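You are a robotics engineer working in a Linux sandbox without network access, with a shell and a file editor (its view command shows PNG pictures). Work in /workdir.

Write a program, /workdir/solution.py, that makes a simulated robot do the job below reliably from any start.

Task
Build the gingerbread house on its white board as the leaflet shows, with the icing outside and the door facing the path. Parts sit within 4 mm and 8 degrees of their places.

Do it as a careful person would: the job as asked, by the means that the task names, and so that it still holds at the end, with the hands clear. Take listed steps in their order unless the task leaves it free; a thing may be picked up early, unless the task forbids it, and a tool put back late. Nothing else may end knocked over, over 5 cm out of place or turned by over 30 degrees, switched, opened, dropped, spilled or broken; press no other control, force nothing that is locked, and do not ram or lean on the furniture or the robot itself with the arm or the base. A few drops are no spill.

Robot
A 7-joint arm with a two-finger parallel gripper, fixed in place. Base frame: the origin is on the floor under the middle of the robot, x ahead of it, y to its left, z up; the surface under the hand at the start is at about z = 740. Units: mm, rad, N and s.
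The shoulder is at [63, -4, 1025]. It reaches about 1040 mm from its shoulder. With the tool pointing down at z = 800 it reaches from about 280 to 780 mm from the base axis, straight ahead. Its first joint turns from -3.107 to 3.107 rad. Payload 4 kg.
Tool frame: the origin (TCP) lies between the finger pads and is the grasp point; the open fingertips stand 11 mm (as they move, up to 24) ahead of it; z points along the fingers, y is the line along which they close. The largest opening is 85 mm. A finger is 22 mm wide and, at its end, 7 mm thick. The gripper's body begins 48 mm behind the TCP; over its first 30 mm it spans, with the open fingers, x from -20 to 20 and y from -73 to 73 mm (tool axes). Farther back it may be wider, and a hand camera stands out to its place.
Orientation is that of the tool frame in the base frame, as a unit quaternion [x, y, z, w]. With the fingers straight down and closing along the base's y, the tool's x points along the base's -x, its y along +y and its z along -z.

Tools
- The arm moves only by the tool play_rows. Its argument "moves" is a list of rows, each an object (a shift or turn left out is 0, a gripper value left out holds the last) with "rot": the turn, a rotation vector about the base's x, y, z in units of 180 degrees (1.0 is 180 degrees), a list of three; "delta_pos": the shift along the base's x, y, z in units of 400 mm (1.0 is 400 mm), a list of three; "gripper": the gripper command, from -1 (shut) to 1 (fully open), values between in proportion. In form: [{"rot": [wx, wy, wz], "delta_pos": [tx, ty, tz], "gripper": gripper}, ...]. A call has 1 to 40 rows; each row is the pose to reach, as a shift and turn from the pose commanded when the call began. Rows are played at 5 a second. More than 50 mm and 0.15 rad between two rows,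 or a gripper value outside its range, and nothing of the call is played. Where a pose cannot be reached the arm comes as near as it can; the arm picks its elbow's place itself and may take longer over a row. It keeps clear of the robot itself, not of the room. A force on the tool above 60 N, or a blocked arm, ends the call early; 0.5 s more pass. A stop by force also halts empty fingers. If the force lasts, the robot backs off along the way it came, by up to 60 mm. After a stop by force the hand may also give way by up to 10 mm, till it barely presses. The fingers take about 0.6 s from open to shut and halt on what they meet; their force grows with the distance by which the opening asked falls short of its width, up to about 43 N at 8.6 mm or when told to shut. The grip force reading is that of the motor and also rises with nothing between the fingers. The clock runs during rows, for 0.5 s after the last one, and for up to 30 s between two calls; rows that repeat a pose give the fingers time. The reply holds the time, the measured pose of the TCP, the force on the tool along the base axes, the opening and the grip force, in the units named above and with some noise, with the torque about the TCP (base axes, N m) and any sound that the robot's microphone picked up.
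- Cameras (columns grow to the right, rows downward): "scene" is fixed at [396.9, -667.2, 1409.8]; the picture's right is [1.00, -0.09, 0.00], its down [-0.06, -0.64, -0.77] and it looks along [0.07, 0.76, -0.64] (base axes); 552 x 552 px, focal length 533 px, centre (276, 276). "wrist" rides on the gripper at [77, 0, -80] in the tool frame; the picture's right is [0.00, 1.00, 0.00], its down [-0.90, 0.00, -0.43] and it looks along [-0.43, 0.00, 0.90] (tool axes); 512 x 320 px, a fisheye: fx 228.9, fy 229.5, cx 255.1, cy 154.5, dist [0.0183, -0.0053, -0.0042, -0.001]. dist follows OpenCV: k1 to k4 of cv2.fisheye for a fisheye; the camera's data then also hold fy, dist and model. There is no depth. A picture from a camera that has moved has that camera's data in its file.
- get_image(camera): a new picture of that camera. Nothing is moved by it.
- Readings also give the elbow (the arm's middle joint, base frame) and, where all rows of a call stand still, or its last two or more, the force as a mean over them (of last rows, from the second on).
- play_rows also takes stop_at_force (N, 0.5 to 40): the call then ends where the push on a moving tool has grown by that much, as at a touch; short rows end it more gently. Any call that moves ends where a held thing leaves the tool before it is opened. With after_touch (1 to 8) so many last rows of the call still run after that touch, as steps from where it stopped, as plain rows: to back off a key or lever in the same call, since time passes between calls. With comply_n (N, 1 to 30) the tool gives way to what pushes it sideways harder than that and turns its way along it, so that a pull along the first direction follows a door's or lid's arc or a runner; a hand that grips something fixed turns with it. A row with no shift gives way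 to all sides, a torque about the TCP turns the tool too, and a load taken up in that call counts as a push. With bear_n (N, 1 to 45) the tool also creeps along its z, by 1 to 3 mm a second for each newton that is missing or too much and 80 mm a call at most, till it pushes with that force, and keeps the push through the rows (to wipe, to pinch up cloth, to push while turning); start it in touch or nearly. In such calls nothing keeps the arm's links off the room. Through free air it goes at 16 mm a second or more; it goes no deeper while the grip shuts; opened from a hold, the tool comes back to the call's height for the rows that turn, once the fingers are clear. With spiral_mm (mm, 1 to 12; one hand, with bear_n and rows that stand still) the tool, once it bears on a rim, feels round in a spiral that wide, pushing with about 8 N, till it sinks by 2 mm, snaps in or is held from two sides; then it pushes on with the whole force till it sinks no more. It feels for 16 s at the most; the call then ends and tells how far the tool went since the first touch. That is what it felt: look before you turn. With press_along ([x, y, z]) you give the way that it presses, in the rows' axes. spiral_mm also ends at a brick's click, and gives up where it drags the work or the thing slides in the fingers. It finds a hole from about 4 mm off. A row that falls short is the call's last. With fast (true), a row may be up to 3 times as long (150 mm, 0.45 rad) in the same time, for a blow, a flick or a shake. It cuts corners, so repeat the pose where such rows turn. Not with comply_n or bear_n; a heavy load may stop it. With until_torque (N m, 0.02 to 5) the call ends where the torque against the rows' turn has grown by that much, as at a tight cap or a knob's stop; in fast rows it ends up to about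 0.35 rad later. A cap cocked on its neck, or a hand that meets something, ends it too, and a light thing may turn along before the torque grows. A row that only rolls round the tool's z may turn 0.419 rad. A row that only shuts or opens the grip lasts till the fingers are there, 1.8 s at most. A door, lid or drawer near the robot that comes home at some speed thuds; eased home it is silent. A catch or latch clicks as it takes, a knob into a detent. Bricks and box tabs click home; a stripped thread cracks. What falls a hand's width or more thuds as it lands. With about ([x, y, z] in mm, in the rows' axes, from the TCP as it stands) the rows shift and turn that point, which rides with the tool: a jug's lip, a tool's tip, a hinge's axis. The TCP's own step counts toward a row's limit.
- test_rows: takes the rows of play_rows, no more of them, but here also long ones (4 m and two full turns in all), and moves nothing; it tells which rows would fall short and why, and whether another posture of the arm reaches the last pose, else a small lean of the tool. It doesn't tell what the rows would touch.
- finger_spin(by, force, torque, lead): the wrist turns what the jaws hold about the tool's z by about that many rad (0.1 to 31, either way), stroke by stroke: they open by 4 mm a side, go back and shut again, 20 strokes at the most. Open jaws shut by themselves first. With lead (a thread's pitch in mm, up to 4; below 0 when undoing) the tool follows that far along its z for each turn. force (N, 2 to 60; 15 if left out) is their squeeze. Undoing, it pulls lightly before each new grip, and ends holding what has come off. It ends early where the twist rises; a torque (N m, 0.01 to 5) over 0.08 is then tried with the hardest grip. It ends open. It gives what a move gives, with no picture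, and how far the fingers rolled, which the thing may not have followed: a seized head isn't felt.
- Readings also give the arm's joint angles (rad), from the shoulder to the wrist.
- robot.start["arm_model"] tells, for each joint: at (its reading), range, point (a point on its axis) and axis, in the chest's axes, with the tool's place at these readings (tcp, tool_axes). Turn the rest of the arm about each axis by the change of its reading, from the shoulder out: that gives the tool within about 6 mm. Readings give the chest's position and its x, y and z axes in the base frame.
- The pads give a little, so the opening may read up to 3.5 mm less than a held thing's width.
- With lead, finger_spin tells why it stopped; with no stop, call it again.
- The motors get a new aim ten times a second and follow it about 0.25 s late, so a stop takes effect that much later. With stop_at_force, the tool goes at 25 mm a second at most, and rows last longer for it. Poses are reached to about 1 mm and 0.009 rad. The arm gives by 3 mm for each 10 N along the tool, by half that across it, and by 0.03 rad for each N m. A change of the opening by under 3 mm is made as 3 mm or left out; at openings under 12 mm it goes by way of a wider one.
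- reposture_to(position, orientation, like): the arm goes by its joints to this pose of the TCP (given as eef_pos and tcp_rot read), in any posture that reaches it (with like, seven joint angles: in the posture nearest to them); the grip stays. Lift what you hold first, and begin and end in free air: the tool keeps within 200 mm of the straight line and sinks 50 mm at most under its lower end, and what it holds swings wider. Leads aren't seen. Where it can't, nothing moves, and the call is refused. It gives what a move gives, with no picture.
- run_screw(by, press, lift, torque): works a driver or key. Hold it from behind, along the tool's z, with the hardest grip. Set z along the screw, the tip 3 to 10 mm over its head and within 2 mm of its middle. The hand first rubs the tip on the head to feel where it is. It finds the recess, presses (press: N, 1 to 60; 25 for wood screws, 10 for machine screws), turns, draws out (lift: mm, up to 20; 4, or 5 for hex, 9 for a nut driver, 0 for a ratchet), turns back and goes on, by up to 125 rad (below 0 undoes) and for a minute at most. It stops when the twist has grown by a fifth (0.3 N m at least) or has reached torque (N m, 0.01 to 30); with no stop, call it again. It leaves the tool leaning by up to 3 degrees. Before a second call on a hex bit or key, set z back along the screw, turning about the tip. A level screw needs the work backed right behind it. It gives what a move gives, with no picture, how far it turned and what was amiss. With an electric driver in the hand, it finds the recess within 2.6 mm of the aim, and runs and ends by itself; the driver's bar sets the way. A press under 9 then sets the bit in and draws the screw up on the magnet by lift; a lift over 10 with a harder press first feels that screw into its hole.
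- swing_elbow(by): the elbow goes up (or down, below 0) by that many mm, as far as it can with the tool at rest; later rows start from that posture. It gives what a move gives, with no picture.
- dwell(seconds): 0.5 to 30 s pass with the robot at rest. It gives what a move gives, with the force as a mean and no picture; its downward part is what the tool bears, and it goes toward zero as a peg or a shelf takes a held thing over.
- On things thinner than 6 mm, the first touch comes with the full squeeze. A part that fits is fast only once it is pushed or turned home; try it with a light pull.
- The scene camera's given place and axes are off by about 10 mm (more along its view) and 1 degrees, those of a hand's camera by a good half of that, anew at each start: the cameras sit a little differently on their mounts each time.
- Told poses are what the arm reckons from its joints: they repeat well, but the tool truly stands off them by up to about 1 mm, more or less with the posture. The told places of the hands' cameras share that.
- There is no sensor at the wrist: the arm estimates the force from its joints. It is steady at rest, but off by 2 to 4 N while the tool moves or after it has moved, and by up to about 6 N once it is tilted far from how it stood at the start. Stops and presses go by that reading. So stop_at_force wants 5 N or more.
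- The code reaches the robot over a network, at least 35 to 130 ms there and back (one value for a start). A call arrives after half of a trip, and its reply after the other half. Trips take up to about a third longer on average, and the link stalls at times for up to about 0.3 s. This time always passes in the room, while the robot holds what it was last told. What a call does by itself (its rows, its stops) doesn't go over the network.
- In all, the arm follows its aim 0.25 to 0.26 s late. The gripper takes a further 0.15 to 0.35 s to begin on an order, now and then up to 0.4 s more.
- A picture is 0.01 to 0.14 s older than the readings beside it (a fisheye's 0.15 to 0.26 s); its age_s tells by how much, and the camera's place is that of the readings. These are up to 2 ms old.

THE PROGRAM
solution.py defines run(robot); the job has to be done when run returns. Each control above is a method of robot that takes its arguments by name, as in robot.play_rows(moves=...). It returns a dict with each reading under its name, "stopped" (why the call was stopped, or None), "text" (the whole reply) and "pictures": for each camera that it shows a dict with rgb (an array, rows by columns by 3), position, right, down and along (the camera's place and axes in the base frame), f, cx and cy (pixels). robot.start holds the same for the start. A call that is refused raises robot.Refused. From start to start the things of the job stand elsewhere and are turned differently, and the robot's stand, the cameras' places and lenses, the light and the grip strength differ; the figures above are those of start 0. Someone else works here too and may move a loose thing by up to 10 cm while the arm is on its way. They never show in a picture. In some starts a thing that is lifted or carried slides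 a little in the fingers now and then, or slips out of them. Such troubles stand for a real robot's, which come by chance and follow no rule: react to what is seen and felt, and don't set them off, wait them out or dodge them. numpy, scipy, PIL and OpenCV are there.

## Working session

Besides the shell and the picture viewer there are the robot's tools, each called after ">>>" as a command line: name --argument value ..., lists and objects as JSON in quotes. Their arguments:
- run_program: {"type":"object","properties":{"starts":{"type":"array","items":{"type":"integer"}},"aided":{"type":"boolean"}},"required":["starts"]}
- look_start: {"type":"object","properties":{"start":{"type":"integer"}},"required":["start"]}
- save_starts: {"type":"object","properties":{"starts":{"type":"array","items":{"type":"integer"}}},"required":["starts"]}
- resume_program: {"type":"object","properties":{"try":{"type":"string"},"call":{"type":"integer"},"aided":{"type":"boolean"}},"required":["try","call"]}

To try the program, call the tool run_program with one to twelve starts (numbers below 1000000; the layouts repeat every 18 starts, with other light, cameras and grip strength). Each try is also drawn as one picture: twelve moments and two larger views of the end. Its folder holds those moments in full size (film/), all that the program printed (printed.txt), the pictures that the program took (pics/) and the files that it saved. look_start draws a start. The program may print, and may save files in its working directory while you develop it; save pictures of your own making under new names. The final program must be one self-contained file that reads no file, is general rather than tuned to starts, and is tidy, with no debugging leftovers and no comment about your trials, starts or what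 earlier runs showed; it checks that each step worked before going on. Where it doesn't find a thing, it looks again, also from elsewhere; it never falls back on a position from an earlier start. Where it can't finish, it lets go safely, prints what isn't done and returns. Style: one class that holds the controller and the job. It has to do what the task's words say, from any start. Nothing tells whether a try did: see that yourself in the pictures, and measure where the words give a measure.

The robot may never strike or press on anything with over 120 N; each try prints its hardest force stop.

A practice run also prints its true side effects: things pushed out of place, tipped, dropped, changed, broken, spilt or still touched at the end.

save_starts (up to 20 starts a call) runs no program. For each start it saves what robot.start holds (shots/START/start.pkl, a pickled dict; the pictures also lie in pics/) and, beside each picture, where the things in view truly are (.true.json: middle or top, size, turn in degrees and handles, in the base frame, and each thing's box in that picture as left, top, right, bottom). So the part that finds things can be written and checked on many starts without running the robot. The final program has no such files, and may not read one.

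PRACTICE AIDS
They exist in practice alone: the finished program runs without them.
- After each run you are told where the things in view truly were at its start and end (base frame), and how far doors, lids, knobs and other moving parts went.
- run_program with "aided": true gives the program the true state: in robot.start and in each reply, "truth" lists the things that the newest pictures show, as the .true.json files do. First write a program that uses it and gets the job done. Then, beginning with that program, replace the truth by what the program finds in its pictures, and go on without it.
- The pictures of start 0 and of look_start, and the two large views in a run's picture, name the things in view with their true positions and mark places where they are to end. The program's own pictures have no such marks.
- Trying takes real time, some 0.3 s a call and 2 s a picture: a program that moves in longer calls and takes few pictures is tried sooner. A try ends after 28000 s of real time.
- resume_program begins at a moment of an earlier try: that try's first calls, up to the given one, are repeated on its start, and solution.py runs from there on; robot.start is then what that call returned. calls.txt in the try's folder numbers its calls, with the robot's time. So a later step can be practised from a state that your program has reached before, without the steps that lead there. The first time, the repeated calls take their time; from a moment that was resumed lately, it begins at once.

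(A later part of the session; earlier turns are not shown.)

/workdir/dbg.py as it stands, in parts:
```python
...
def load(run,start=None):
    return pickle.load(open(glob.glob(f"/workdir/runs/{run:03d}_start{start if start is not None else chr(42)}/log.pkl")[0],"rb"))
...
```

```bash
cd /workdir && sed -n 420,1020p ginger.py
```

```text
    def where(self, thing, picture=None):
        """A thing's pose in the base frame, now or at the time of a picture; None if it isn't known."""
        if thing is self.hand and picture is not None:
            return picture.tool @ np.diag([1, 1 - self.pinch.local[1, 3] / 100, 1, 1])
        if thing.parent is None or thing.local is None:
            return thing.local
        frame = self.where(thing.parent, picture)
        return None if frame is None else frame @ thing.local

    def attach(self, thing, parent):
        frame = self.where(thing)
        thing.parent, thing.local = parent, frame if parent is None else np.linalg.inv(self.where(parent)) @ frame

    def family(self, thing):
        return [thing] + [kin for other in self.things if other.parent is thing for kin in self.family(other)]

    def held(self):
        return next((part for part in self.parts if part.parent is self.hand), None)

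    def hand_at(self, gap, fingers_only=False):
        key = int(round(gap)), fingers_only
        if key not in self.hand_shapes:
            self.hand_shapes[key] = hand_shape(*key)
        return self.hand_shapes[key]

    def obstacles(self, left_out=None):
        return np.vstack([np.zeros((0, 3))] + [
            placed(self.where(thing), thing.shape.cloud) for thing in self.things
            if self.where(thing) is not None and thing.parent is not self.hand and thing is not left_out])

    def room(self, tool, points, gap, load=None):
        """The least distance of the hand, and of a part that it holds, from the table and the points."""
        bodies = [(self.hand_at(gap), tool)] + ([(load.shape, tool @ load.local)] if load else [])
        return min(min(gap_to(body, placed(np.linalg.inv(frame), points)),
                       placed(frame, body.corners)[:, 2].min() - TABLE) for body, frame in bodies)

    # Seeing

    def look(self, camera="wrist"):
        return self.develop(camera, self.robot.get_image(camera=camera)["pictures"][camera])

    def develop(self, camera, data):
        told = pose(*data["position"])
        told[:3, :3] = Rotation.from_matrix(np.array([data["right"], data["down"], data["along"]]).T).as_matrix()
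        if camera == "wrist":
            if self.mount is None:
                self.mount = np.linalg.inv(self.hand.local) @ told
            self.hand.local = told @ np.linalg.inv(self.mount)
        picture = SimpleNamespace(
            eye=self.eyes[camera], told=told, tool=self.hand.local, gap=self.reply["finger_gap"],
            rgb=np.asarray(data["rgb"], np.float32), centre=np.array([data["cx"], data["cy"]]),
            focal=np.array([data["f"], data.get("fy", data["f"])]),
            dist=np.r_[np.array(data["dist"])[::-1], 1] if "dist" in data else None)
        if picture.eye.white is None:
            pixels = project(picture, np.array(box(np.arange(380, 760, 8), np.arange(-300, 440, 8), [TABLE])))
            colours = sampled(picture.rgb, pixels[in_view(picture, pixels)][None])[0]
            picture.eye.white = np.median(colours[colours[:, 2] >= np.median(colours[:, 2])], axis=0)
        picture.rgb = picture.rgb / picture.eye.white
        picture.maps = likenesses(picture.rgb)
        return picture

    def expect(self, picture, pixels, only=None):
        """What some pixels should show: distance, colour, surface normal and the thing's number."""
        origin, rays = sight(picture, pixels)
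        distance = (TABLE - origin[2]) / np.minimum(rays[:, 2], -1e-3)
        colour, owner = np.full(len(rays), PLAIN), np.full(len(rays), -1)
        normal = np.tile([0.0, 0.0, 1.0], (len(rays), 1))
        bodies = [(thing.number, thing.shape, self.where(thing, picture)) for thing in only or self.things]
        if only is None:
            bodies.append((-1, self.hand_at(picture.gap, picture.eye.name == "wrist"), picture.tool))
        for number, body, frame in bodies:
            if frame is not None:
                inverse = np.linalg.inv(frame)
                hit = cast(body, placed(inverse, origin), rays @ inverse[:3, :3].T)
                nearer = hit[0] < distance
                distance[nearer], colour[nearer], owner[nearer] = hit[0][nearer], hit[1][nearer], number
                normal[nearer] = hit[2][nearer] @ frame[:3, :3].T
        return SimpleNamespace(distance=distance, colour=colour, normal=normal, owner=owner,
                               points=origin + rays * distance[:, None])

    def marks(self, picture, things, reach):
        """Dots on the things' visible edges and icing lines, each with the picture's answer across it."""
        dots, owners, icing = [], [], []
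        for thing in things:
            frame, own = self.where(thing, picture), np.vstack([thing.shape.edges, thing.shape.icing])
            dots.append(np.c_[placed(frame, own[:, :3]), own[:, 3:] @ frame[:3, :3].T])
            owners += [thing.number] * len(own)
            icing += [False] * len(thing.shape.edges) + [True] * len(thing.shape.icing)
        dots, owners, icing = np.vstack(dots), np.array(owners), np.array(icing)
        pixels = project(picture, dots[:, :3])
        dots, owners, icing, pixels = (a[in_view(picture, pixels, 5)] for a in (dots, owners, icing, pixels))
        along = (project(picture, dots[:, :3] + dots[:, 3:] * 0.01) - pixels) / 0.01
        across = unit(along)[:, ::-1] * [1, -1]
        rays = dots[:, :3] - (picture.told @ picture.eye.local)[:3, 3]
        distance = np.linalg.norm(rays, axis=1)
        grain = distance / picture.focal[0]
        seen = self.expect(picture, np.vstack([pixels + across * s for s in (-1.3, -0.02, 0.02, 1.3)]))
        depth, colour, normal = (np.array(np.split(a, 4)) for a in (seen.distance, seen.colour, seen.normal))
        same = colour[:-1] == colour[1:]
        even = same & ((normal[:-1] * normal[1:]).sum(2) > 0.85)
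        border, crease = same[0] & ~same[1] & same[2], even[0] & same[1] & ~even[1] & even[2] & ~icing
        facing = np.abs((normal[1] * unit(rays)).sum(1)) > 0.3
        keep = np.flatnonzero(
            (np.abs(depth[1:3] - distance).min(0) < np.where(icing, 3, 1)) & (colour != HIDDEN).all(0)
            & (np.linalg.norm(along, axis=1) * grain > 0.25) & np.where(icing, facing, border | crease))
        if not len(keep):
            return None
        points, owners, icing, pixels, across, grain, crease = (
            a[keep] for a in (dots[:, :3], owners, icing, pixels, across, grain, crease))
        steps = np.arange(-reach - 3, reach + 3.01, 0.5)
        line = pixels[:, None] + across[:, None] * steps[:, None]
        profile = sum(sampled(picture.rgb, line + across[:, None, ::-1] * [s, -s]) for s in (-0.8, 0, 0.8)) / 3
        slope = gaussian_filter1d(profile, 1.4, axis=1, order=1) * 2
        contrast = unit(TINTS[colour[2, keep]] - TINTS[colour[1, keep]])
        answer = np.where(crease[:, None], np.linalg.norm(slope, axis=2), (slope * contrast[:, None]).sum(2))
        halves = np.clip(2.4 / grain, 2, 6).astype(int)
        for half in set(halves[icing]):
            lines = icing & (halves == half)
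            rise = gaussian_filter1d(profile[lines, :, 2], half / 2, order=1) * 2
            answer[lines] = np.sqrt(np.roll(rise, half, 1).clip(0) * np.roll(-rise, -half, 1).clip(0))
        answer = (answer.clip(0) * in_view(picture, line, 1))[:, 4:-4]
        before, top, after = answer[:, :-2], answer[:, 1:-1], answer[:, 2:]
        peak = (top > before) & (top >= after) & (top > 0.015)
        return SimpleNamespace(
            picture=picture, points=points, owners=owners, pixels=pixels, across=across, icing=icing,
            trust=np.where(crease, 0.3, 1.0),
            spot=steps[5:-5] + 0.25 * (before - after) / np.where(peak, before - 2 * top + after, -1),
            merit=peak * top ** 3 / (top ** 2 + 0.04 ** 2) / (answer.max(1, keepdims=True) + 1e-9))

    def levers(self, marks, item):
        """How far each mark moves across itself, in pixels, for a step in each freedom of a thing or camera."""
        pull = np.stack([((project(marks.picture, marks.points + 0.01 * axis) - marks.pixels) * marks.across).sum(1)
                         for axis in np.eye(3)], 1) / 0.01
        if item is self.pinch:
            frame = marks.picture.tool
            sign = (marks.owners == self.held().number) * ((frame[:3, 3] - marks.points) @ frame[:3, 1]) / 100
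        elif item.name in self.eyes:
            frame, sign = marks.picture.told @ item.local, np.full(len(pull), -1.0 * (marks.picture.eye is item))
        else:
            frame = self.where(item, marks.picture)
            sign = 1.0 * np.isin(marks.owners, [kin.number for kin in self.family(item)])
        turn = np.cross(marks.points - frame[:3, 3], pull)
        return np.c_[pull @ frame[:3, :3], turn @ frame[:3, :3]] * sign[:, None]

    def fit(self, pictures, free, reaches=(6, 3, 2)):
        """Moves things and cameras till their edges meet those in the pictures.

        Each entry of free is a thing or camera with the spreads of its six freedoms, in mm and degrees.
        Returns, for each, the share of its marks that was met; 0 where too few are in view.
        """
        spreads = np.concatenate([np.r_[spread[:3], np.radians(spread[3:])] for _, spread in free]) + 1e-6
        origins = [item.local for item, _ in free]
        numbers = {kin.number for item, _ in free
                   for kin in (self.things if item.name in self.eyes else self.family(item))}
        things = [thing for thing in self.things if thing.number in numbers and self.where(thing) is not None]
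        for reach in reaches:
            found = [marks for marks in (self.marks(picture, things, reach) for picture in pictures) if marks]
            if not found:
                return [0.0] * len(free)
            levers = np.block([[self.levers(marks, item) for item, _ in free] for marks in found]) * spreads
            spot, merit, trust = (np.concatenate([getattr(marks, key) for marks in found])
                                  for key in ("spot", "merit", "trust"))
            drift = np.concatenate([offset(origin, item.local) for origin, (item, _) in zip(origins, free)]) / spreads
            change = np.zeros(len(spreads))
            for width in np.geomspace(reach * 0.7, max(0.45, reach / 6), 10):
                share = merit * np.exp(-0.5 * ((spot - (levers @ change)[:, None]) / width) ** 2)
                share /= share.sum(1, keepdims=True) + 0.15
                weight = share.sum(1) * trust / max(width, 0.6) ** 2
                aim = (share * spot).sum(1) / (share.sum(1) + 1e-9)
                change = np.linalg.solve(levers.T @ (levers * weight[:, None]) + np.eye(len(spreads)),
                                         levers.T @ (weight * aim) - drift)
            for (item, _), step in zip(free, (change * spreads).reshape(-1, 6)):
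                item.local = item.local @ nudge(step)
        met = (merit * (np.abs(spot - (levers @ change)[:, None]) < 1)).max(1) > 0.2
        return [met @ (trust * own) / max(trust @ own, 15) for own in levers.reshape(len(met), -1, 6).any(2).T]

    def probe(self, picture, thing, alone):
        """Points that should show the thing's colours, or lie just beside it, with their colours and weights."""
        family = self.family(thing)
        points = np.vstack([placed(self.where(kin, picture), kin.shape.probes[::1 if kin is thing else 3])
                            for kin in family])
        pixels = project(picture, points)
        seen = self.expect(picture, pixels, family if alone else None)
        own = np.isin(seen.owner, [kin.number for kin in family])
        beside = ~own & (seen.colour != thing.colour) & (thing.colour != WHITE)
        keep = (own | beside) & (seen.colour != HIDDEN) & (alone | in_view(picture, pixels))
        points, colours = np.where(own[:, None], seen.points, points)[keep], np.where(own, seen.colour, PLAIN)[keep]
        weights = np.bincount(colours, minlength=1)[colours] ** -0.5
        return points, colours, weights / (weights.sum() + 1e-9)

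    def colour_maps(self, picture, thing):
        maps = picture.maps.copy()
        maps[..., PLAIN] = (1 - maps[..., thing.colour]) * (0.5 + 0.5 * maps[..., [WHITE, WOOD]].max(2))
        return maps

    def likeness(self, picture, thing):
        """How well the picture's colours bear out where the thing is thought to be, from 0 to 1."""
        points, colours, weights = self.probe(picture, thing, False)
        column, row = project(picture, points).round().astype(int).T
        return self.colour_maps(picture, thing)[row, column, colours] @ weights * min((colours != PLAIN).sum() / 40, 1)

    def unexplained(self, picture, thing):
        """Colour maps in which to look for a thing, with what the other things account for toned down."""
        before, thing.local = thing.local, None
        maps = self.colour_maps(picture, thing)
        grid = np.stack(np.meshgrid(np.arange(0, maps.shape[1], 2.0), np.arange(0, maps.shape[0], 2.0)), -1)
        known = self.expect(picture, grid.reshape(-1, 2)).colour.reshape(grid.shape[:2])
        known = np.where(in_view(picture, grid, 0), known, HIDDEN).repeat(2, 0).repeat(2, 1)
        for colour in (GINGER, RED, INK, WOOD):
            taken = np.isin(known, (GINGER, RED, INK, WOOD) if colour == INK else (colour, INK))
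            maps[cv2.dilate(taken.astype(np.uint8), np.ones((3, 3))) > 0, colour] *= 0.3
        maps[known == HIDDEN] = 0.35
        thing.local = before
        return maps

    def candidates(self, picture, maps, thing, rest, centre, span, count):
        """The poses, within a span of a centre, at which the thing best fits the picture's colours."""
        cell = np.clip(thing.shape.radius / 35, 2.5, 4)
        inner = (np.array(span) / cell).astype(int)
        border = int((thing.shape.radius + np.linalg.norm(thing.shape.centre) + 20) / cell)
        xs, ys = (centre[k] + cell * np.arange(-inner[k] - border, inner[k] + border + 1) for k in (0, 1))
        pixels, layers, found, apart = {}, {}, [], max(12, thing.shape.radius / 6)
        yaws = (-130, -50) if thing is self.leaflet else (0, 360)
        for yaw in np.arange(*yaws, min(np.degrees(11 / thing.shape.radius), 15)):
            thing.local = pose(centre[0], centre[1], yaw=yaw) @ rest
            score = np.zeros(2 * inner + 1, np.float32)
            for point, colour, weight in zip(*self.probe(picture, thing, True)):
                storey = round((point[2] - rest[2, 3]) / (2 * cell))
                if storey not in pixels:
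                    plane = np.stack(np.broadcast_arrays(xs[:, None], ys, rest[2, 3] + storey * 2 * cell), -1)
                    pixels[storey] = project(picture, plane).astype(np.float32)
                if (storey, colour) not in layers:
                    layers[storey, colour] = cv2.GaussianBlur(cv2.remap(
                        maps[..., colour], pixels[storey], None, cv2.INTER_LINEAR, borderValue=0.35), (0, 0), 0.6)
                i, j = np.clip(((point[:2] - centre[:2]) / cell).round().astype(int) + border, 0, 2 * border)
< truncated lines 236-302 >
...lf.look()
                if self.search(picture, thing, spot, (280, 280), rise):
                    return picture
        picture = self.look("scene")
        if not self.search(picture, thing, np.array(SURVEY[0]), (350, 550), 12):
            raise RuntimeError(f"the {thing.name} is nowhere to be seen")
        return picture

    def calibrate(self, overview):
        """Finds how the wrist camera really sits, from views of the board with the hand turned about."""
        eye = self.eyes["wrist"]
        for _ in range(4):
            pictures, middle = [overview], self.board.local[:2, 3]
            self.board.local = pose(*middle, TABLE + self.board.height,
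                                    yaw=np.degrees(np.arctan2(self.board.local[1, 0], self.board.local[0, 0])))
            side = np.sign(self.reply["joint angles"][6])
            for height, roll, shift in ((270, 1.8, (-30, 50)), (230, 0, (-60, 0)), (230, -1.8, (-30, -50))):
                if not self.viewpoint(middle + shift, height, roll * side):
                    continue
                pictures.append(self.look())
                others, self.things = self.things, [self.board]
                self.fit(pictures, [(eye, [5, 5, 8, 0.7, 0.7, 0.7]), (self.board, [10, 10, 0, 0, 0, 3])],
                         (20, 12, 6, 3, 2))
                shares = [self.fit([picture], [(eye, [0] * 6)], (2,))[0] for picture in pictures]
                self.things = others
                self.say("calibrate", eye, shares, eye.local, self.board.local)
                if min(shares) < 0.65:
                    break
            else:
                if len(pictures) > 2:
                    return pictures
            eye.local = np.eye(4)
            overview = self.find(self.board, 12)
        raise RuntimeError("the wrist camera's views of the board don't agree")

    def survey(self):
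        """Finds the board and the leaflet, calibrates the wrist camera, and then finds all the rest."""
        self.develop("wrist", self.robot.start["pictures"]["wrist"])
        self.eyes["wrist"].white = None
        overview = self.find(self.board, 12)
        if not self.search(overview, self.leaflet, np.array([820, 100]), (150, 300), 12):
            self.find(self.leaflet, 12)
        pictures = self.calibrate(overview)
        self.fit(pictures, [(self.leaflet, self.spread(self.leaflet))], (8, 4, 2))
        loose = [self.parts[6], self.parts[7], self.tray, self.parts[8], self.rack]
        for spot in SURVEY[1:]:
            if self.viewpoint(spot, 400):
                pictures.append(self.look())
                for thing in loose:
                    if thing.local is None and (thing is self.rack) == (spot is SURVEY[2]):
                        self.search(pictures[-1], thing, np.array(spot), (330, 260))
        for thing in loose:
            if thing.local is None:
                pictures.append(self.find(thing))
        eye = self.eyes["wrist"]
        leaflet, self.leaflet.local = self.leaflet.local, None
        shares = self.fit(pictures, [(eye, [2, 2, 2, 0.4, 0.4, 0.4])]
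                          + [(thing, self.spread(thing)) for thing in loose + [self.board]], (4, 3, 2))
        self.leaflet.local = leaflet
        self.say("survey", shares, eye.local)

    # Moving

    def note(self, reply):
        self.reply = reply
        self.hand.local = pose(*reply["eef_pos"])
        self.hand.local[:3, :3] = Rotation.from_quat(reply["tcp_rot"]).as_matrix()

    def play(self, poses, **guard):
        """Takes the tool through some poses; tells whether it got to the last one without a stop."""
        for first in range(0, len(poses), 40):
            here, batch = self.hand.local, poses[first:first + 40]
            rows = [{"delta_pos": ((goal[:3, 3] - here[:3, 3]) / 400).tolist(),
                     "rot": (Rotation.from_matrix(goal[:3, :3] @ here[:3, :3].T).as_rotvec() / np.pi).tolist(),
                     "gripper": 2 * self.opening / 85 - 1} for goal in batch]
            self.note(self.robot.play_rows(moves=rows, **guard))
            error = offset(self.hand.local, batch[-1])
            if self.reply["stopped"] or np.linalg.norm(error[:3]) > 8 or np.linalg.norm(error[3:]) > 0.05:
                self.say("short", self.reply["text"], error)
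                return False
        return True

    def move(self, goal, step=20, **guard):
        return self.play(straight(self.hand.local, goal, step) + [goal], **guard)

    def set_opening(self, opening):
        if opening != self.opening:
            self.opening = opening
            self.play([self.hand.local] * 6)

    def route(self, start, goal):
        """The lowest way between two tool poses that keeps clear of everything, or None."""
        points, gap, load = self.obstacles(), self.reply["finger_gap"], self.held()
        ends = [(tool[:3, 3], self.room(tool, points, gap, load)) for tool in (start, goal)]

        def clear(poses, margin, growth):
            return all(self.room(tool, points, gap, load)
                       > min([margin] + [room - 2 + growth * np.linalg.norm(tool[:3, 3] - end) for end, room in ends])
                       for tool in poses[::4] + poses)

        def lifts(tool):
            found = []
            for lifted in [tool] + [raised(tool, height) for height in range(30, 241, 30)]:
                if arm_joints(lifted) is None or (found and not clear(straight(found[-1], lifted, 10), 3, 0)):
                    break
                found.append(lifted)
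            return found

        ups, downs = lifts(start), lifts(goal)
        pairs = sorted(itertools.product(range(len(ups)), range(len(downs))), key=sum)
        for margin, drawn_in in itertools.product((22, 10), (0, 0.4, 0.8)):
            for up, down in pairs:
                crossing = [arm_joints(ups[up]), arm_joints(downs[down])]
                if drawn_in:
                    crossing.insert(1, np.mean(crossing, 0) + drawn_in * np.array([0, -0.8, 0, 0.8, 0, 0, 0]))
                if crossing[1][3] < 2.4 and clear(swing(crossing, 3), margin, margin / 100):
                    way = ups[:up + 1] + ups[up:up + 1] + swing(crossing) + downs[:down][::-1]
                    return [tool for a, b in zip(way[:-1], way[1:]) for tool in straight(a, b, 36)]
        return None

    def travel(self, goal):
        for _ in range(3):
            way = self.route(self.hand.local, goal)
            if way is None:
                self.say("no route", self.hand.local, goal)
                return False
            if self.play(way + [goal] * 2):
                return True
            if self.reply["stopped"]:
                return False
        return False

    # Planning

    def grasps(self, part):
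        """Tool poses in the part's axes, each with its opening and a price for being awkward."""
        for (x, z, price), yaw, tilt in itertools.product(part.pivots, part.yaws, range(-60, 61, 10)):
            gap, price = part.gap, price + abs(tilt) * 0.5 + tilt ** 2 / 100
            if part.name == "roof":
                z = 9 + 11 * abs(np.sin(np.radians(tilt))) + part.depth * np.cos(np.radians(tilt))
                price += 12 * abs(np.cos(np.radians(yaw))) + 15 * (abs(tilt) > 40)
            if part.name == "chimney" and yaw % 180:
                gap, price = gap + 17, price + 15
            tool = pose(x, 0, z, yaw=yaw) @ pose(pitch=tilt) @ DOWN @ pose(z=part.depth - FINGERTIP)
            yield SimpleNamespace(tool=tool, gap=gap, price=price)

    def plan(self, part, source, targets):
        """The best grasp that serves both for taking a part and for setting it at one of the targets."""
        options, points = [], self.obstacles(part)
        for grasp in self.grasps(part):
            price = grasp.price + max(strain(source @ pose(z=z) @ grasp.tool) for z in (0, part.hover)) / 2
            if np.isfinite(price):
                roll = arm_joints(source @ grasp.tool)[6]
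                for turn, target in enumerate(targets):
                    total = price + max(strain(target @ pose(z=z) @ grasp.tool) for z in (0, part.foot + 25))
                    if np.isfinite(total):
                        options.append((total + 1.5 * abs(arm_joints(target @ grasp.tool)[6] - roll), grasp, turn))
        for price, grasp, turn in sorted(options, key=lambda option: option[0]):
            if all(self.room(frame @ pose(z=z) @ grasp.tool, points, grasp.gap) > 5
                   for frame in (source, targets[turn]) for z in (0, 20, 40)):
                return SimpleNamespace(tool=grasp.tool, gap=grasp.gap, turn=turn, price=price)
        return None

    def plan_for(self, part, place):
        return self.plan(part, self.where(part), [self.board.local @ place @ pose(yaw=turn) for turn in part.turns])

    # Handling

    def reach(self, part, grasp):
        """Brings the open fingers round a part; False if it wasn't where it was thought to be."""
        self.set_opening(grasp.gap)
        loose = part.parent or part
        for _ in range(3):
            before = self.where(part)
            if not self.travel(before @ pose(z=part.hover) @ grasp.tool):
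                return False
            picture = self.look()
            if not self.track(picture, loose):
                self.find(loose)
                return False
            if loose is not part:
                self.say("part", part, self.fit([picture], [(part, part.play)], (3, 2)), part.local)
            change = offset(before, self.where(part))
            if np.linalg.norm(change[:3]) < 4 and np.linalg.norm(change[3:]) < 0.07:
                break
        else:
            return False
        if self.move(self.where(part) @ grasp.tool, 5, stop_at_force=8):
            picture = self.look()
            if self.track(picture, loose, (4, 2)):
                return True
        self.move(self.hand.local @ np.linalg.inv(grasp.tool) @ pose(z=part.hover) @ grasp.tool)
        return False

    def take(self, part, grasp):
        if not self.reach(part, grasp):
            return False
        if part.name == "roof":
            self.set_opening(23)
            here = self.hand.local
            self.opening = part.grip
            self.play([pose(z=1.2 * k) @ here for k in range(2, 8)])
            part.local = pose(z=self.hand.local[2, 3] - here[2, 3] - 2) @ part.local
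        self.set_opening(part.grip)
        self.attach(part, self.hand)
        seat = np.linalg.inv(part.local) @ pose(z=FINGERTIP - part.depth)
        wanted = grasp.tool @ pose(z=FINGERTIP - part.depth)
        error = offset(wanted, seat)
        self.say("gripped", part, self.reply["finger_gap"], self.reply["gripper_force"], error)
        error *= [1, 0, 1, 1, 1, 1] if part.name in ("roof", "stick") else [1, 0, 1, 0, 1, 0]
        part.local = pose(z=FINGERTIP - part.depth) @ np.linalg.inv(wanted @ nudge(error))
        self.pinch.local = pose(y=0.33 * max(self.reply["gripper_force"], 0) ** (2 / 3))
        self.check_hold(self.look(), part)
        self.move(raised(self.hand.local, 28), 8)
        return self.check_hold(self.look(), part)

    def check_hold(self, picture, part):
        before = part.local
        share = self.fit([picture], [(part, part.slack), (self.pinch, [0, 1, 0, 0, 0, 0])], (6, 3, 2))[0]
        self.say("hold", part, self.reply["finger_gap"], share, self.likeness(picture, part), offset(before, part.local), self.pinch.local[1, 3])
        if self.reply["finger_gap"] < part.width - 3.5:
            raise RuntimeError("dropped")
        return True

    def over(self, part, place, height, aside=(0, 0)):
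        """The tool pose that has the held part some height short of its place on the board."""
        return self.board.local @ pose(*aside) @ place @ pose(z=height) @ np.linalg.inv(part.local)

    def put(self, part, place, aside):
        for _ in range(4):
            if not self.travel(self.over(part, place, part.foot + 25, aside)):
                raise RuntimeError("no way")
            picture = self.look()
            self.check_hold(picture, part)
            if not self.track(picture, self.board):
                self.find(self.board)
                continue
            self.move(self.over(part, place, part.foot + 4, aside), 5, stop_at_force=8)
            self.move(self.over(part, place, part.foot + 4), 3)
            picture = self.look()
            self.check_hold(picture, part)
            self.track(picture, self.board, (4, 2))
            self.say("entry", part, offset(self.board.local @ place, self.where(part)))
            self.move(self.over(part, place, part.foot + 3), 3)
            self.move(self.over(part, place, 0), 1.5, stop_at_force=9)
            error = offset(self.board.local @ place, self.where(part))
            self.say("seated", part, error, self.reply["force"])
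            if error[2] < 2.5:
                return True
            self.look()
            self.move(self.over(part, place, part.foot + 25), 8)
        return False

    def install(self, part, place, aside):
        for _ in range(4):
            grasp = self.plan_for(part, place)
            if grasp is None:
                raise RuntimeError("no grasp")
            self.say("plan", part, grasp.price, grasp.tool)
            if self.take(part, grasp):
                place = place @ pose(yaw=part.turns[grasp.turn])
                if not self.put(part, place, aside):
                    raise RuntimeError("jam")
                self.set_opening(grasp.gap)
                tool = self.where(part) @ pose(z=part.hover) @ np.linalg.inv(part.local)
                part.parent, part.local = self.board, place
                self.move(tool, 12)
                picture = self.look()
                self.track(picture, self.board)
                self.say("verify", part, self.fit([picture], [(part, part.play)], (8, 4, 2)), self.likeness(picture, part), offset(place, part.local))
                part.local = place
                return

    def build(self):
        if self.rack.local is None:
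            self.survey()
        for name, places in STEPS:
            parts = [part for part in self.parts if part.name == name and part.parent is not self.board]
            places = [entry for entry in places if not any(
                part.parent is self.board and np.allclose(part.local, entry[0] @ pose(yaw=turn))
                for part in self.parts if part.name == name for turn in part.turns)]
            while parts:
                prices = [[getattr(self.plan_for(part, place), "price", 500) for place, _ in places] for part in parts]
                order = min(itertools.permutations(range(len(parts))),
                            key=lambda order: sum(prices[i][j] for i, j in enumerate(order)))
                first = min(range(len(parts)), key=lambda i: prices[i][order[i]])
                self.install(parts.pop(first), *places.pop(order[first]))
```

```bash
cd /workdir && cat dev.py dbg.py truth.py solution.py; ls runs runs/017_start2 old
```

```text
import ginger,pickle,traceback,sys,time,copy,os,json,glob
import numpy as np
from ginger import *
from truth import NAMES,tpose
np.set_printoptions(suppress=True,precision=2,linewidth=200)
def p6(T): return np.r_[T[:3,3],Rotation.from_matrix(T[:3,:3]).as_euler('xyz',degrees=True)]
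class Counted:
    def __init__(s,robot): s._r=robot; s.n=0; s.start=robot.start; s.Refused=robot.Refused
    def __getattr__(s,k):
        f=getattr(s._r,k)
        def g(**kw):
            s.n+=1; o=f(**kw)
            for line in o.get('text','').split('\n'):
                if any(w in line.lower() for w in('sound','heard','thud','click','crack','left','slip')) : print('   TEXT',s.n,line[:200])
            return o
        return g
class Dev(HouseBuilder):
    def __init__(s,robot):
        s.log=[];s.truth=None;s.t0=time.time();s.last={}
        super().__init__(Counted(robot))
    def state(s):
        return [(None if t.parent is None else getattr(t.parent,'number',-1),t.local) for t in s.things],{k:(e.local,e.white) for k,e in s.eyes.items()},s.mount,s.pinch.local,s.opening
    def look(s,camera='wrist'):
        o=s.robot.get_image(camera=camera); d=o['pictures'][camera]
        f=sys._getframe(1); h=s.held()
        pic=s.develop(camera,d)
        d=dict(d); d['rgb']=np.asarray(d['rgb'],np.uint8)
        s.log.append(dict(tag=f.f_code.co_name,call=s.robot.n,camera=camera,data=d,truth=o.get('truth'),reply={k:v for k,v in s.reply.items() if k not in('pictures','truth')},state=s.state()))
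        print(f"#{len(s.log)-1} c{s.robot.n} t={s.reply['clock']:.0f} {f.f_code.co_name} {camera} real={time.time()-s.t0:.0f} q={np.array(s.reply['joint angles']).round(1)}")
        for t in o.get('truth') or []:
            n=NAMES.get(t['name'])
            if n is None: continue
            c=[x for x in s.things if x.name==n and s.where(x) is not None]
            if not c or n=='leaflet': continue
            x=min(c,key=lambda x:np.linalg.norm(placed(s.where(x),x.shape.centre)-t['centre']))
            e=placed(s.where(x),x.shape.centre)-t['centre']
            if x is h or np.linalg.norm(e)>4 and np.linalg.norm(e-s.last.get(x.number,0))>2: print('     TRUTH',n,t['centre'],t['yaw'],t['tilt'],'mine-true',e.round(1))
            s.last[x.number]=e
        return pic
    def say(s,*w):
        o=[]
        for x in w:
            if isinstance(x,SimpleNamespace): o.append(x.name)
            elif isinstance(x,np.ndarray) and x.shape==(4,4): o.append(str(p6(x)))
            elif isinstance(x,np.ndarray) and x.shape==(6,): o.append(str(np.r_[x[:3],np.degrees(x[3:])]))
            elif isinstance(x,float): o.append(f'{x:.2f}')
            elif isinstance(x,list): o.append(str(np.array(x)))
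            else: o.append(str(x).replace('\n',' | '))
        print('  ',*o)
def run(robot):
    out=sys.stdout; sys.stdout=open('dev.txt','w',buffering=1)
    b=Dev(robot)
    if robot.start['clock']>1:
        r,i=json.load(open('/workdir/resume.json'))
        e=pickle.load(open(glob.glob(f'/workdir/runs/{r:03d}*/log.pkl')[0],'rb'))[i]
        th,eyes,b.mount,b.pinch.local,b.opening=e['state']; b.robot.n=e['call']
        for t,(p,l) in zip(b.things,th): t.parent=None if p is None else b.hand if p==-1 else b.things[p]; t.local=l
        for k,(l,w) in eyes.items(): b.eyes[k].local=l; b.eyes[k].white=w
    msg='done'
    try: b.build()
    except Exception: traceback.print_exc(file=sys.stdout); msg=traceback.format_exc()[-300:]; b.look(); b.look('scene')
    else: b.look('scene')
    pickle.dump(b.log,open('log.pkl','wb'))
    sys.stdout=out; print(msg)
import pickle,glob,sys
from ginger import *
import ginger
from truth import *
np.set_printoptions(suppress=True,precision=2,linewidth=200)
def p6(T): return np.r_[T[:3,3],Rotation.from_matrix(T[:3,:3]).as_euler('xyz',degrees=True)]
def o6(x): return np.r_[x[:3],np.degrees(x[3:])]
def draw(m,pic,things=None,s=3,crop=None,reach=2):
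    im=np.clip(pic.rgb[...,::-1]*200,0,255).astype(np.uint8); im=cv2.resize(im,None,fx=s,fy=s,interpolation=cv2.INTER_CUBIC)
    if things is None: things=[t for t in m.things if m.where(t) is not None]
    k=m.marks(pic,things,reach) if things else None
    if k is not None:
        met=(k.merit*(np.abs(k.spot)<1)).max(1)>0.2
        for p,tr,ok in zip(k.pixels,k.trust,met):
            cv2.circle(im,tuple((((p+.5)*s-.5)*16).astype(int)),int(16*1.2),(255,0,0) if not ok else (0,255,255) if tr<1 else (0,200,0),-1,cv2.LINE_AA,4)
    if crop: im=im[int(crop[1]*s):int(crop[3]*s),int(crop[0]*s):int(crop[2]*s)]
    return im
def sheet(ims,nc,name='v/a.png'):
    H=max(i.shape[0] for i in ims);W=max(i.shape[1] for i in ims)
    ims=[np.pad(i,((0,H-i.shape[0]),(0,W-i.shape[1]),(0,0))) for i in ims]
    while len(ims)%nc: ims.append(ims[0]*0)
    cv2.imwrite(name,np.vstack([np.hstack(ims[i:i+nc]) for i in range(0,len(ims),nc)]))
class R: pass
class Q(HouseBuilder):
    def say(s,*w):
        o=[]
        for x in w:
            if isinstance(x,SimpleNamespace): o.append(x.name)
            elif isinstance(x,np.ndarray) and x.shape==(4,4): o.append(str(p6(x)))
            elif isinstance(x,np.ndarray) and x.shape==(6,): o.append(str(o6(x)))
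            elif isinstance(x,float): o.append(f'{x:.2f}')
            elif isinstance(x,list): o.append(str(np.array(x)))
            else: o.append(str(x))
        print('  ',*o)
def blank(s=0):
    r=R(); r.start=pickle.load(open(f'/workdir/shots/{s}/start.pkl','rb')); return Q(r)
def world(s,truth=True):
    m=blank(s); T=layout(s)
    if truth:
        for t in m.things:
            if t.parent is None and t.name in T: t.local=T[t.name].pop(0)
    m.p0={k:m.develop(k,v) for k,v in m.robot.start['pictures'].items()}
    return m
def load(run,start=None):
    return pickle.load(open(glob.glob(f"/workdir/runs/{run:03d}_start{start if start is not None else chr(42)}/log.pkl")[0],"rb"))
def restore(m,e,state=True):
    m.note(e['reply'])
    th,eyes,mount=e['state'][:3]
    if state:
        for t,(p,l) in zip(m.things,th):
            t.parent=None if p is None else m.hand if p==-1 else m.things[p]; t.local=l
        for k,(l,w) in eyes.items(): m.eyes[k].local=l; m.eyes[k].white=w
    m.mount=mount
    if state and len(e['state'])>3: m.pinch.local,m.opening=e['state'][3:5]
    return m.develop(e['camera'],e['data'])
def show(run,start,idx,nc=2,s=2,over=True,crop=None):
    L=load(run,start); m=blank(0); ims=[]
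    for i in idx:
        p=restore(m,L[i]); ims.append(draw(m,p,None if over else [],s=s,crop=crop)); cv2.putText(ims[-1],str(i),(5,25),0,.8,(0,255,255),2)
    sheet(ims,nc)
if __name__=='__main__':
    a=sys.argv; idx=[int(x) for x in a[3].split(',')]
    show(int(a[1]),int(a[2]),idx,nc=2 if len(idx)<=4 else 3,s=2 if len(idx)<=4 else 1.25,over=len(a)<5)
import json,glob,pickle,numpy as np
from ginger import *
NAMES={'slotted house board':'board','wall rack':'rack','roof rack':'tray','leaflet':'leaflet','gingerbread window gable':'window gable','gingerbread door gable':'door gable','gingerbread wall':'wall','gingerbread fir tree':'tree','gingerbread roof':'roof','gingerbread chimney':'chimney','peppermint stick':'stick'}
CZ={'board':-10,'rack':-8,'tray':-8,'window gable':50.6,'door gable':50.6,'wall':26.5,'tree':28,'roof':12,'chimney':27.5,'stick':35}
def tpose(t):
    n=NAMES[t['name']]; c=t['centre']
    if n=='leaflet': return pose(c[0],c[1],740,yaw=t['yaw'])@pose(y=-96.5)
    return pose(*c,yaw=t['yaw'])@pose(z=-CZ[n])
def layout(s):
    T={};seen=[]
    for f in sorted(glob.glob(f'/workdir/shots/{s}/pics/*.true.json')):
        d=json.load(open(f)); d=d if isinstance(d,list) else d.get('things',d)
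        for t in d:
            k=(t['name'],tuple(t['centre']))
            if k not in seen: seen.append(k); T.setdefault(NAMES[t['name']],[]).append(tpose(t))
    if 'rack' not in T: T['rack']=[T['door gable'][0]@pose(y=-60)]
    if 'tray' not in T:
        a,b=T['stick']; m=a.copy(); m[:3,3]=(a[:3,3]+b[:3,3])/2; m[2,3]=756; T['tray']=[m@pose(y=-125)]
    return T
import sys
sys.path.insert(0,'/workdir')
from dev import run
old:
body.py
ginger_v1.py
m1.py
m2.py
m3.py
mech.py
old_shapes.py
percep.py
shapes.py
t1.py
t2.py
t3.py
t4.py
t5.py
t6.py
t7.py

runs:
002_start14
003_start14
004_start14
005_start0
006_start0
007_start0
008_start0
009_start0
010_start0
011_start0
011_start1
012_start1
013_start1
014_start1
015_start1
016_start1
017_start10
017_start11
017_start13
017_start2
017_start3
017_start4
017_start7
017_start9

runs/017_start2:
calls.txt
dev.txt
film
film.png
log.pkl
pics
printed.txt
solution.py
```

```bash
cd /workdir && sed -n 652,726p ginger.py
```

```text
                    layers[storey, colour] = cv2.GaussianBlur(cv2.remap(
                        maps[..., colour], pixels[storey], None, cv2.INTER_LINEAR, borderValue=0.35), (0, 0), 0.6)
                i, j = np.clip(((point[:2] - centre[:2]) / cell).round().astype(int) + border, 0, 2 * border)
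                score += np.float32(weight) * layers[storey, colour][i:i + score.shape[0], j:j + score.shape[1]]
            for _ in range(3):
                i, j = np.unravel_index(score.argmax(), score.shape)
                found.append((score[i, j], pose(xs[i + border], ys[j + border], yaw=yaw) @ rest))
                score[max(i - 8, 0):i + 9, max(j - 8, 0):j + 9] = 0
        best = []
        for _, frame in sorted(found, key=lambda entry: -entry[0]):
            changes = (offset(frame, other) for other in best)
            if len(best) < count and all(np.linalg.norm(c[:3]) > apart or np.linalg.norm(c[3:]) > 0.4 for c in changes):
                best.append(frame)
        return best

    def spread(self, thing):
        """How far a loose thing may be from where it is thought to be."""
        return [8, 8, 4, 3, 3, 5] if thing.name == "roof" else [8, 8, 0.05 if thing.name == "chimney" else 1, 0.1, 0.1, 5]

    def track(self, picture, thing, reaches=(8, 4, 2)):
        """Refines a loose thing's pose; if the picture doesn't show it there, leaves it and says so."""
        before = thing.local
        share = self.fit([picture], [(thing, self.spread(thing))], reaches)[0]
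        self.say("track", thing, share, self.likeness(picture, thing), offset(before, thing.local))
        if share > SURE[thing.name] and self.likeness(picture, thing) > 0.4:
            return True
        thing.local = before
        return False

    def search(self, picture, thing, centre, span, rise=1):
        """Looks for a loose thing in a picture, and puts it at the best place if that is sure."""
        before, trials, maps = thing.local, [], self.unexplained(picture, thing)
        for frame in self.candidates(picture, maps, thing, pose(z=TABLE + thing.height), centre, span, 6):
            thing.local, spread = frame, self.spread(thing)
            spread[2] = max(spread[2], rise)
            share = self.fit([picture], [(thing, spread)], (7, 4, 2))[0]
            points, colours, weights = self.probe(picture, thing, True)
            column, row = np.clip(project(picture, points).round().astype(int), 0, np.array(maps.shape[1::-1]) - 1).T
            likeness = np.where(in_view(picture, project(picture, points)), maps[row, column, colours], 0.35) @ weights
            trials.append((share, likeness, thing.local))
        share, likeness, frame = max(trials, key=lambda trial: trial[0] + trial[1])
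        self.say("search", thing, share, likeness, frame)
        sure = share > SURE[thing.name] and likeness > 0.62
        thing.local = frame if sure else before
        return sure

    def say(self, *words):
        pass

    def viewpoint(self, spot, height, roll=None):
        """Takes the wrist camera to where it sees a spot on the table from some height."""
        options, roll = [], self.reply["joint angles"][6] if roll is None else roll
        for yaw, tilt in itertools.product(range(0, 360, 15), (0, -15, -30, 15)):
            tool = pose(yaw=yaw) @ pose(pitch=tilt) @ DOWN
            camera = tool @ self.mount
            tool[:3, 3] = np.r_[spot[:2], TABLE] + camera[:3, 2] * height / camera[2, 2] - camera[:3, 3]
            if np.isfinite(strain(tool)) and (self.leaflet.local is not None or tool[0, 3] < 640):
                options.append((strain(tool) + 15 * abs(arm_joints(tool)[6] - roll) + abs(tilt + 10) / 2, tool))
        points = self.obstacles()
        for _, tool in sorted(options, key=lambda option: option[0]):
            if self.room(tool, points, self.reply["finger_gap"], self.held()) > 30:
                return self.travel(tool)
        return False

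    def find(self, thing, rise=1):
        """Looks for a loose thing that isn't where it was thought to be: near there first, then all over."""
        views = [] if thing.local is None else [(thing.local[:2, 3], 330)]
        for spot, height in views + [(np.array(spot), 400) for spot in SURVEY]:
            if self.viewpoint(spot, height):
                picture = self.look()
                if self.search(picture, thing, spot, (280, 280), rise):
                    return picture
        picture = self.look("scene")
        if not self.search(picture, thing, np.array(SURVEY[0]), (350, 550), 12):
            raise RuntimeError(f"the {thing.name} is nowhere to be seen")
```

```bash
cd /workdir && for s in 10 13; do echo ==== $s; grep -v "^#" runs/017_start$s/dev.txt | cut -c1-220 | tail -n 42; done
```

```text
==== 10
   entry tree [-2.43  0.7  14.39 -0.28 -0.36 -0.1 ]
   seated tree [-0.1  -0.4   0.37  0.05  0.02 -0.08] [0.  0.7 0.8]
   track board 0.84 0.53 [-0.72  0.57 -0.77 -0.06  0.11 -0.19]
   verify tree [0.96] 0.68 [-0.36  0.18  0.01  0.12  0.04  0.06]
   plan stick 0.08 [  0.   -0.   76.5 180.    0.  -30. ]
   track tray 0.81 0.96 [ 0.39 -1.33  0.77  0.08 -0.04  0.08]
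   part stick [0.93] [ 60.05 125.19  -9.97   0.26  -0.12  -0.  ]
   track tray 0.85 0.93 [ 0.06 -0.27  0.32  0.01  0.    0.1 ]
   gripped stick 16.00 13.40 [ 0.57 -0.43 -0.25  0.02  0.16 -0.14]
     TRUTH stick [678.0, -254.0, 781.0] -91.0 1 mine-true [-0.5  0.8 -0.4]
   hold stick 16.00 0.86 0.95 [-0.35  0.08 -0.06  0.88  0.12 -0.  ] 2.80
     TRUTH stick [678.0, -254.0, 809.0] -91.0 1 mine-true [-0.8  0.8 -0.7]
   hold stick 16.00 0.83 0.97 [ 0.71 -0.41 -0.03 -0.36 -0.68  0.  ] 3.87
     TRUTH stick [491.0, 1.0, 819.0] -65.0 0 mine-true [-1.1  0.2 -1. ]
   hold stick 16.00 0.51 0.92 [ 0.91 -0.89  0.14 -0.76 -0.69 -0.  ] 3.73
   track board 0.74 0.69 [-1.06 -1.17  0.77  0.06 -0.11  0.11]
     TRUTH stick [491.0, 1.0, 798.0] -64.0 1 mine-true [-0.9 -0.4 -0.4]
   hold stick 16.00 0.53 0.91 [ 0.53  1.28  0.22  1.26 -0.38 -0.  ] 3.12
   track board 0.66 0.70 [-0.17 -0.03 -0.31  0.07 -0.06 -0.22]
   entry stick [ 0.27  2.4  14.33  1.23 -0.26  0.41]
   seated stick [-0.17  0.19  1.66  0.02 -0.06 -0.1 ] [-1.4  0.6  3.7]
   track board 0.68 0.77 [0.37 0.04 0.64 0.06 0.09 0.05]
   verify stick [0.66] 0.95 [-0.45 -0.78  0.   -1.12  0.5  -0.  ]
   plan stick 0.37 [  0.   -0.   76.5 180.    0.  -30. ]
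   track tray 0.70 0.93 [-1.66 -0.08 -0.08 -0.01  0.02 -0.53]
   part stick [0.96] [-59.92 125.21  -9.97   0.48   0.27   0.  ]
   track tray 0.77 0.94 [ 0.56  0.18  0.57 -0.06  0.01  0.09]
   gripped stick 16.00 10.60 [ 0.19  0.35  0.16 -0.23  0.01  0.28]
     TRUTH stick [679.0, -134.0, 781.0] -91.0 1 mine-true [-0.2  1.2 -0.1]
   hold stick 16.00 0.90 0.94 [-0.04  0.24 -0.06  1.09 -0.15 -0.  ] 2.23
     TRUTH stick [679.0, -134.0, 809.0] -91.0 1 mine-true [-0.6  1.1 -0.1]
   hold stick 16.00 0.85 0.96 [ 0.56 -0.27  0.02 -0.22 -0.48  0.  ] 2.93
     TRUTH stick [562.0, -6.0, 820.0] -64.0 1 mine-true [-1.1  0.9 -0.8]
   hold stick 16.00 0.47 0.93 [ 0.38  0.23  0.18  0.34 -0.28  0.  ] 2.71
   track board 0.73 0.73 [ 0.83  0.06  0.62 -0.    0.15 -0.16]
     TRUTH stick [562.0, -5.0, 799.0] -65.0 0 mine-true [-0.9 -0.  -0.2]
   hold stick 16.00 0.49 0.93 [ 0.37 -1.8   0.18 -1.75 -0.14  0.  ] 2.26
   track board 0.65 0.72 [-0.84 -0.53 -0.09  0.01  0.16 -0.04]
   entry stick [-1.17 -0.95 14.15 -1.51  0.04  0.02]
   seated stick [ 0.24  0.5   0.44  0.32  0.1  -0.04] [-2.6 -1.   1.1]
   track board 0.62 0.75 [ 0.1   0.77 -0.46 -0.    0.04  0.26]
   verify stick [0.42] 0.94 [-0.03 -0.07  0.   -0.15 -0.22 -0.  ]
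==== 13
     TRUTH board [586.0, 123.0, 750.0] -9.0 0 mine-true [-2.2  3.6  0.1]
   calibrate wrist [1.   0.95] [-3.29  4.34  3.42  0.45 -0.55  0.39] [585.73 117.97 760.    -0.    -0.    -9.5 ]
     TRUTH board [586.0, 123.0, 750.0] -9.0 0 mine-true [-0.3 -5.   0.1]
   calibrate wrist [1.   0.93 1.  ] [-1.29  0.68  3.53  0.17 -0.28  0.25] [585.49 122.56 760.     0.    -0.    -9.29]
   calibrate wrist [1.   0.85 1.   0.81] [-4.16  0.42  3.74  0.16  0.17  0.03] [585.45 123.6  760.     0.    -0.    -8.92]
   search roof 0.87 0.92 [ 559.18 -143.04  756.49   -1.08   -0.02  -97.05]
   search roof 0.85 0.92 [ 418.02 -112.02  757.29   -0.37    0.34    6.49]
   search tray 0.86 0.80 [ 519.44 -137.27  756.1    -0.04   -0.07  -97.65]
   search chimney 0.87 0.93 [ 763.56 -169.01  739.64    0.     -0.01  123.74]
   search rack 0.75 0.73 [474.09 363.43 755.2   -0.08  -0.07 -87.24]
   survey [0.84 0.87 0.82 0.78 0.89 0.81 0.93] [-2.07 -0.32  2.91  0.04 -0.21  0.38]
   plan window gable 2.25 [ -0.   0. 102. 180.   0. 180.]
   track rack 0.67 0.75 [ 0.28 -0.22 -0.54  0.02  0.03 -0.12]
   part window gable [0.88] [  0.02 120.04  -0.04  -0.02   0.02   0.05]
   track rack 0.64 0.77 [ 0.67 -0.01  0.29  0.05  0.03  0.14]
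   gripped window gable 6.70 23.30 [-0.88 -0.12  0.72  0.   -0.03  0.19]
     TRUTH window gable [595.0, 368.0, 807.0] -89.0 0 mine-true [-0.4 -0.1 -0.9]
   hold window gable 6.70 0.82 0.76 [ 0.39  0.06  0.18 -0.12  0.2  -0.11] 2.96
     TRUTH window gable [594.0, 368.0, 807.0] -88.0 0 mine-true [ 0.9 -1.1 28.2]
   hold window gable 6.70 0.36 0.71 [-0.17 -0.01 -0.63 -0.13 -0.52  0.07] 3.10
   TEXT 23 stopped in row 13: the held thing left the tool; the commanded pose is now the measured one
   short clock: 68.6 | eef_pos: [603.0, 301.8, 902.4] | tcp_rot: [0.89, 0.456, 0.0, 0.002] | force: [0.2, -1.2, 0.1] | ft_torque: [0.17, 0.2, -0.08] | finger_gap: 0.0 | gripper_force: 19.6 | joint angles: [0.386, 0.885, 
Traceback (most recent call last):
  File "/workdir/dev.py", line 60, in run
    try: b.build()
         ~~~~~~~^^
  File "/workdir/ginger.py", line 1007, in build
    self.install(parts.pop(first), *places.pop(order[first]))
    ~~~~~~~~~~~~^^^^^^^^^^^^^^^^^^^^^^^^^^^^^^^^^^^^^^^^^^^^^
  File "/workdir/ginger.py", line 982, in install
    if not self.put(part, place, aside):
           ~~~~~~~~^^^^^^^^^^^^^^^^^^^^
  File "/workdir/ginger.py", line 952, in put
    raise RuntimeError("no way")
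RuntimeError: no way
     TRUTH window gable [614.0, 348.0, 809.0] -92.0 16 mine-true [ -9.4 -44.9  42.3]
     TRUTH door gable [539.0, 352.0, 807.0] -92.0 0 mine-true [-4.8 13.3 -0.8]
     TRUTH wall [479.0, 354.0, 783.0] -92.0 0 mine-true [-5.   9.6 -0.9]
     TRUTH tree [360.0, 400.0, 784.0] -92.0 0 mine-true [-7.   2.2 -0.4]
     TRUTH wall [419.0, 356.0, 783.0] -92.0 0 mine-true [-4.9  5.9 -0.9]
     TRUTH rack [479.0, 354.0, 748.0] -92.0 0 mine-true [-4.7  9.6 -0.4]
     TRUTH window gable [614.0, 348.0, 809.0] -92.0 15 mine-true [ -9.4 -44.9  42.3]
```

```bash
cd /workdir && cat runs/017_start13/calls.txt | tail -n 14 | cut -c1-250; cat runs/017_start13/printed.txt | tail -n 20; python - <<'E'
from dbg import *
L=load(17,13)
for i,e in enumerate(L): print(i,e['tag'],e['call'],{k:e['reply'][k] for k in('eef_pos','force','finger_gap','gripper_force')})
E
python dbg.py 17 13 8,9,10,11
```

```text
12 39.1 s get_image
13 46.1 s play_rows
14 54.8 s play_rows
15 58.2 s play_rows
16 58.2 s get_image
17 61.2 s play_rows
18 61.2 s get_image
19 63.5 s play_rows
20 63.5 s get_image
21 65.3 s play_rows
22 65.4 s get_image
23 68.6 s play_rows
24 68.7 s get_image
25 68.7 s get_image
rst]))
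    ~~~~~~~~~~~~^^^^^^^^^^^^^^^^^^^^^^^^^^^^^^^^^^^^^^^^^^^^^
  File "/workdir/ginger.py", line 982, in install
    if not self.put(part, place, aside):
           ~~~~~~~~^^^^^^^^^^^^^^^^^^^^
  File "/workdir/ginger.py", line 952, in put
    raise RuntimeError("no way")
RuntimeError: no way

0 find 2 {'eef_pos': [360.6, 133.3, 1083.0], 'force': [1.3, -1.7, 0.4], 'finger_gap': 85.2, 'gripper_force': 0.2}
1 calibrate 4 {'eef_pos': [435.5, 244.2, 952.7], 'force': [0.3, -2.3, 0.6], 'finger_gap': 85.2, 'gripper_force': 0.1}
2 calibrate 6 {'eef_pos': [622.3, 153.4, 912.4], 'force': [0.6, -0.1, 0.3], 'finger_gap': 85.2, 'gripper_force': 0.1}
3 calibrate 8 {'eef_pos': [502.1, -12.6, 913.5], 'force': [0.3, -1.0, -0.3], 'finger_gap': 85.2, 'gripper_force': 0.2}
4 survey 10 {'eef_pos': [385.8, -354.1, 1082.4], 'force': [-0.3, -0.3, -0.5], 'finger_gap': 85.2, 'gripper_force': 0.1}
5 survey 12 {'eef_pos': [624.9, 141.5, 1082.5], 'force': [0.9, -0.8, 0.5], 'finger_gap': 85.2, 'gripper_force': 0.1}
6 reach 16 {'eef_pos': [594.2, 367.1, 902.7], 'force': [-0.2, -1.9, 1.1], 'finger_gap': 26.4, 'gripper_force': 0.2}
7 reach 18 {'eef_pos': [594.2, 366.0, 856.6], 'force': [1.0, -0.9, 0.7], 'finger_gap': 26.4, 'gripper_force': 0.0}
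8 take 20 {'eef_pos': [594.2, 366.0, 856.9], 'force': [0.7, -1.0, 0.9], 'finger_gap': 6.7, 'gripper_force': 23.3}
9 take 22 {'eef_pos': [594.1, 365.7, 885.7], 'force': [1.2, -1.1, -0.1], 'finger_gap': 6.7, 'gripper_force': 24.3}
10 run 24 {'eef_pos': [603.0, 301.8, 902.4], 'force': [0.2, -1.2, 0.1], 'finger_gap': 0.0, 'gripper_force': 19.6}
11 run 25 {'eef_pos': [603.0, 301.8, 902.4], 'force': [0.2, -1.2, 0.1], 'finger_gap': 0.0, 'gripper_force': 19.6}
```

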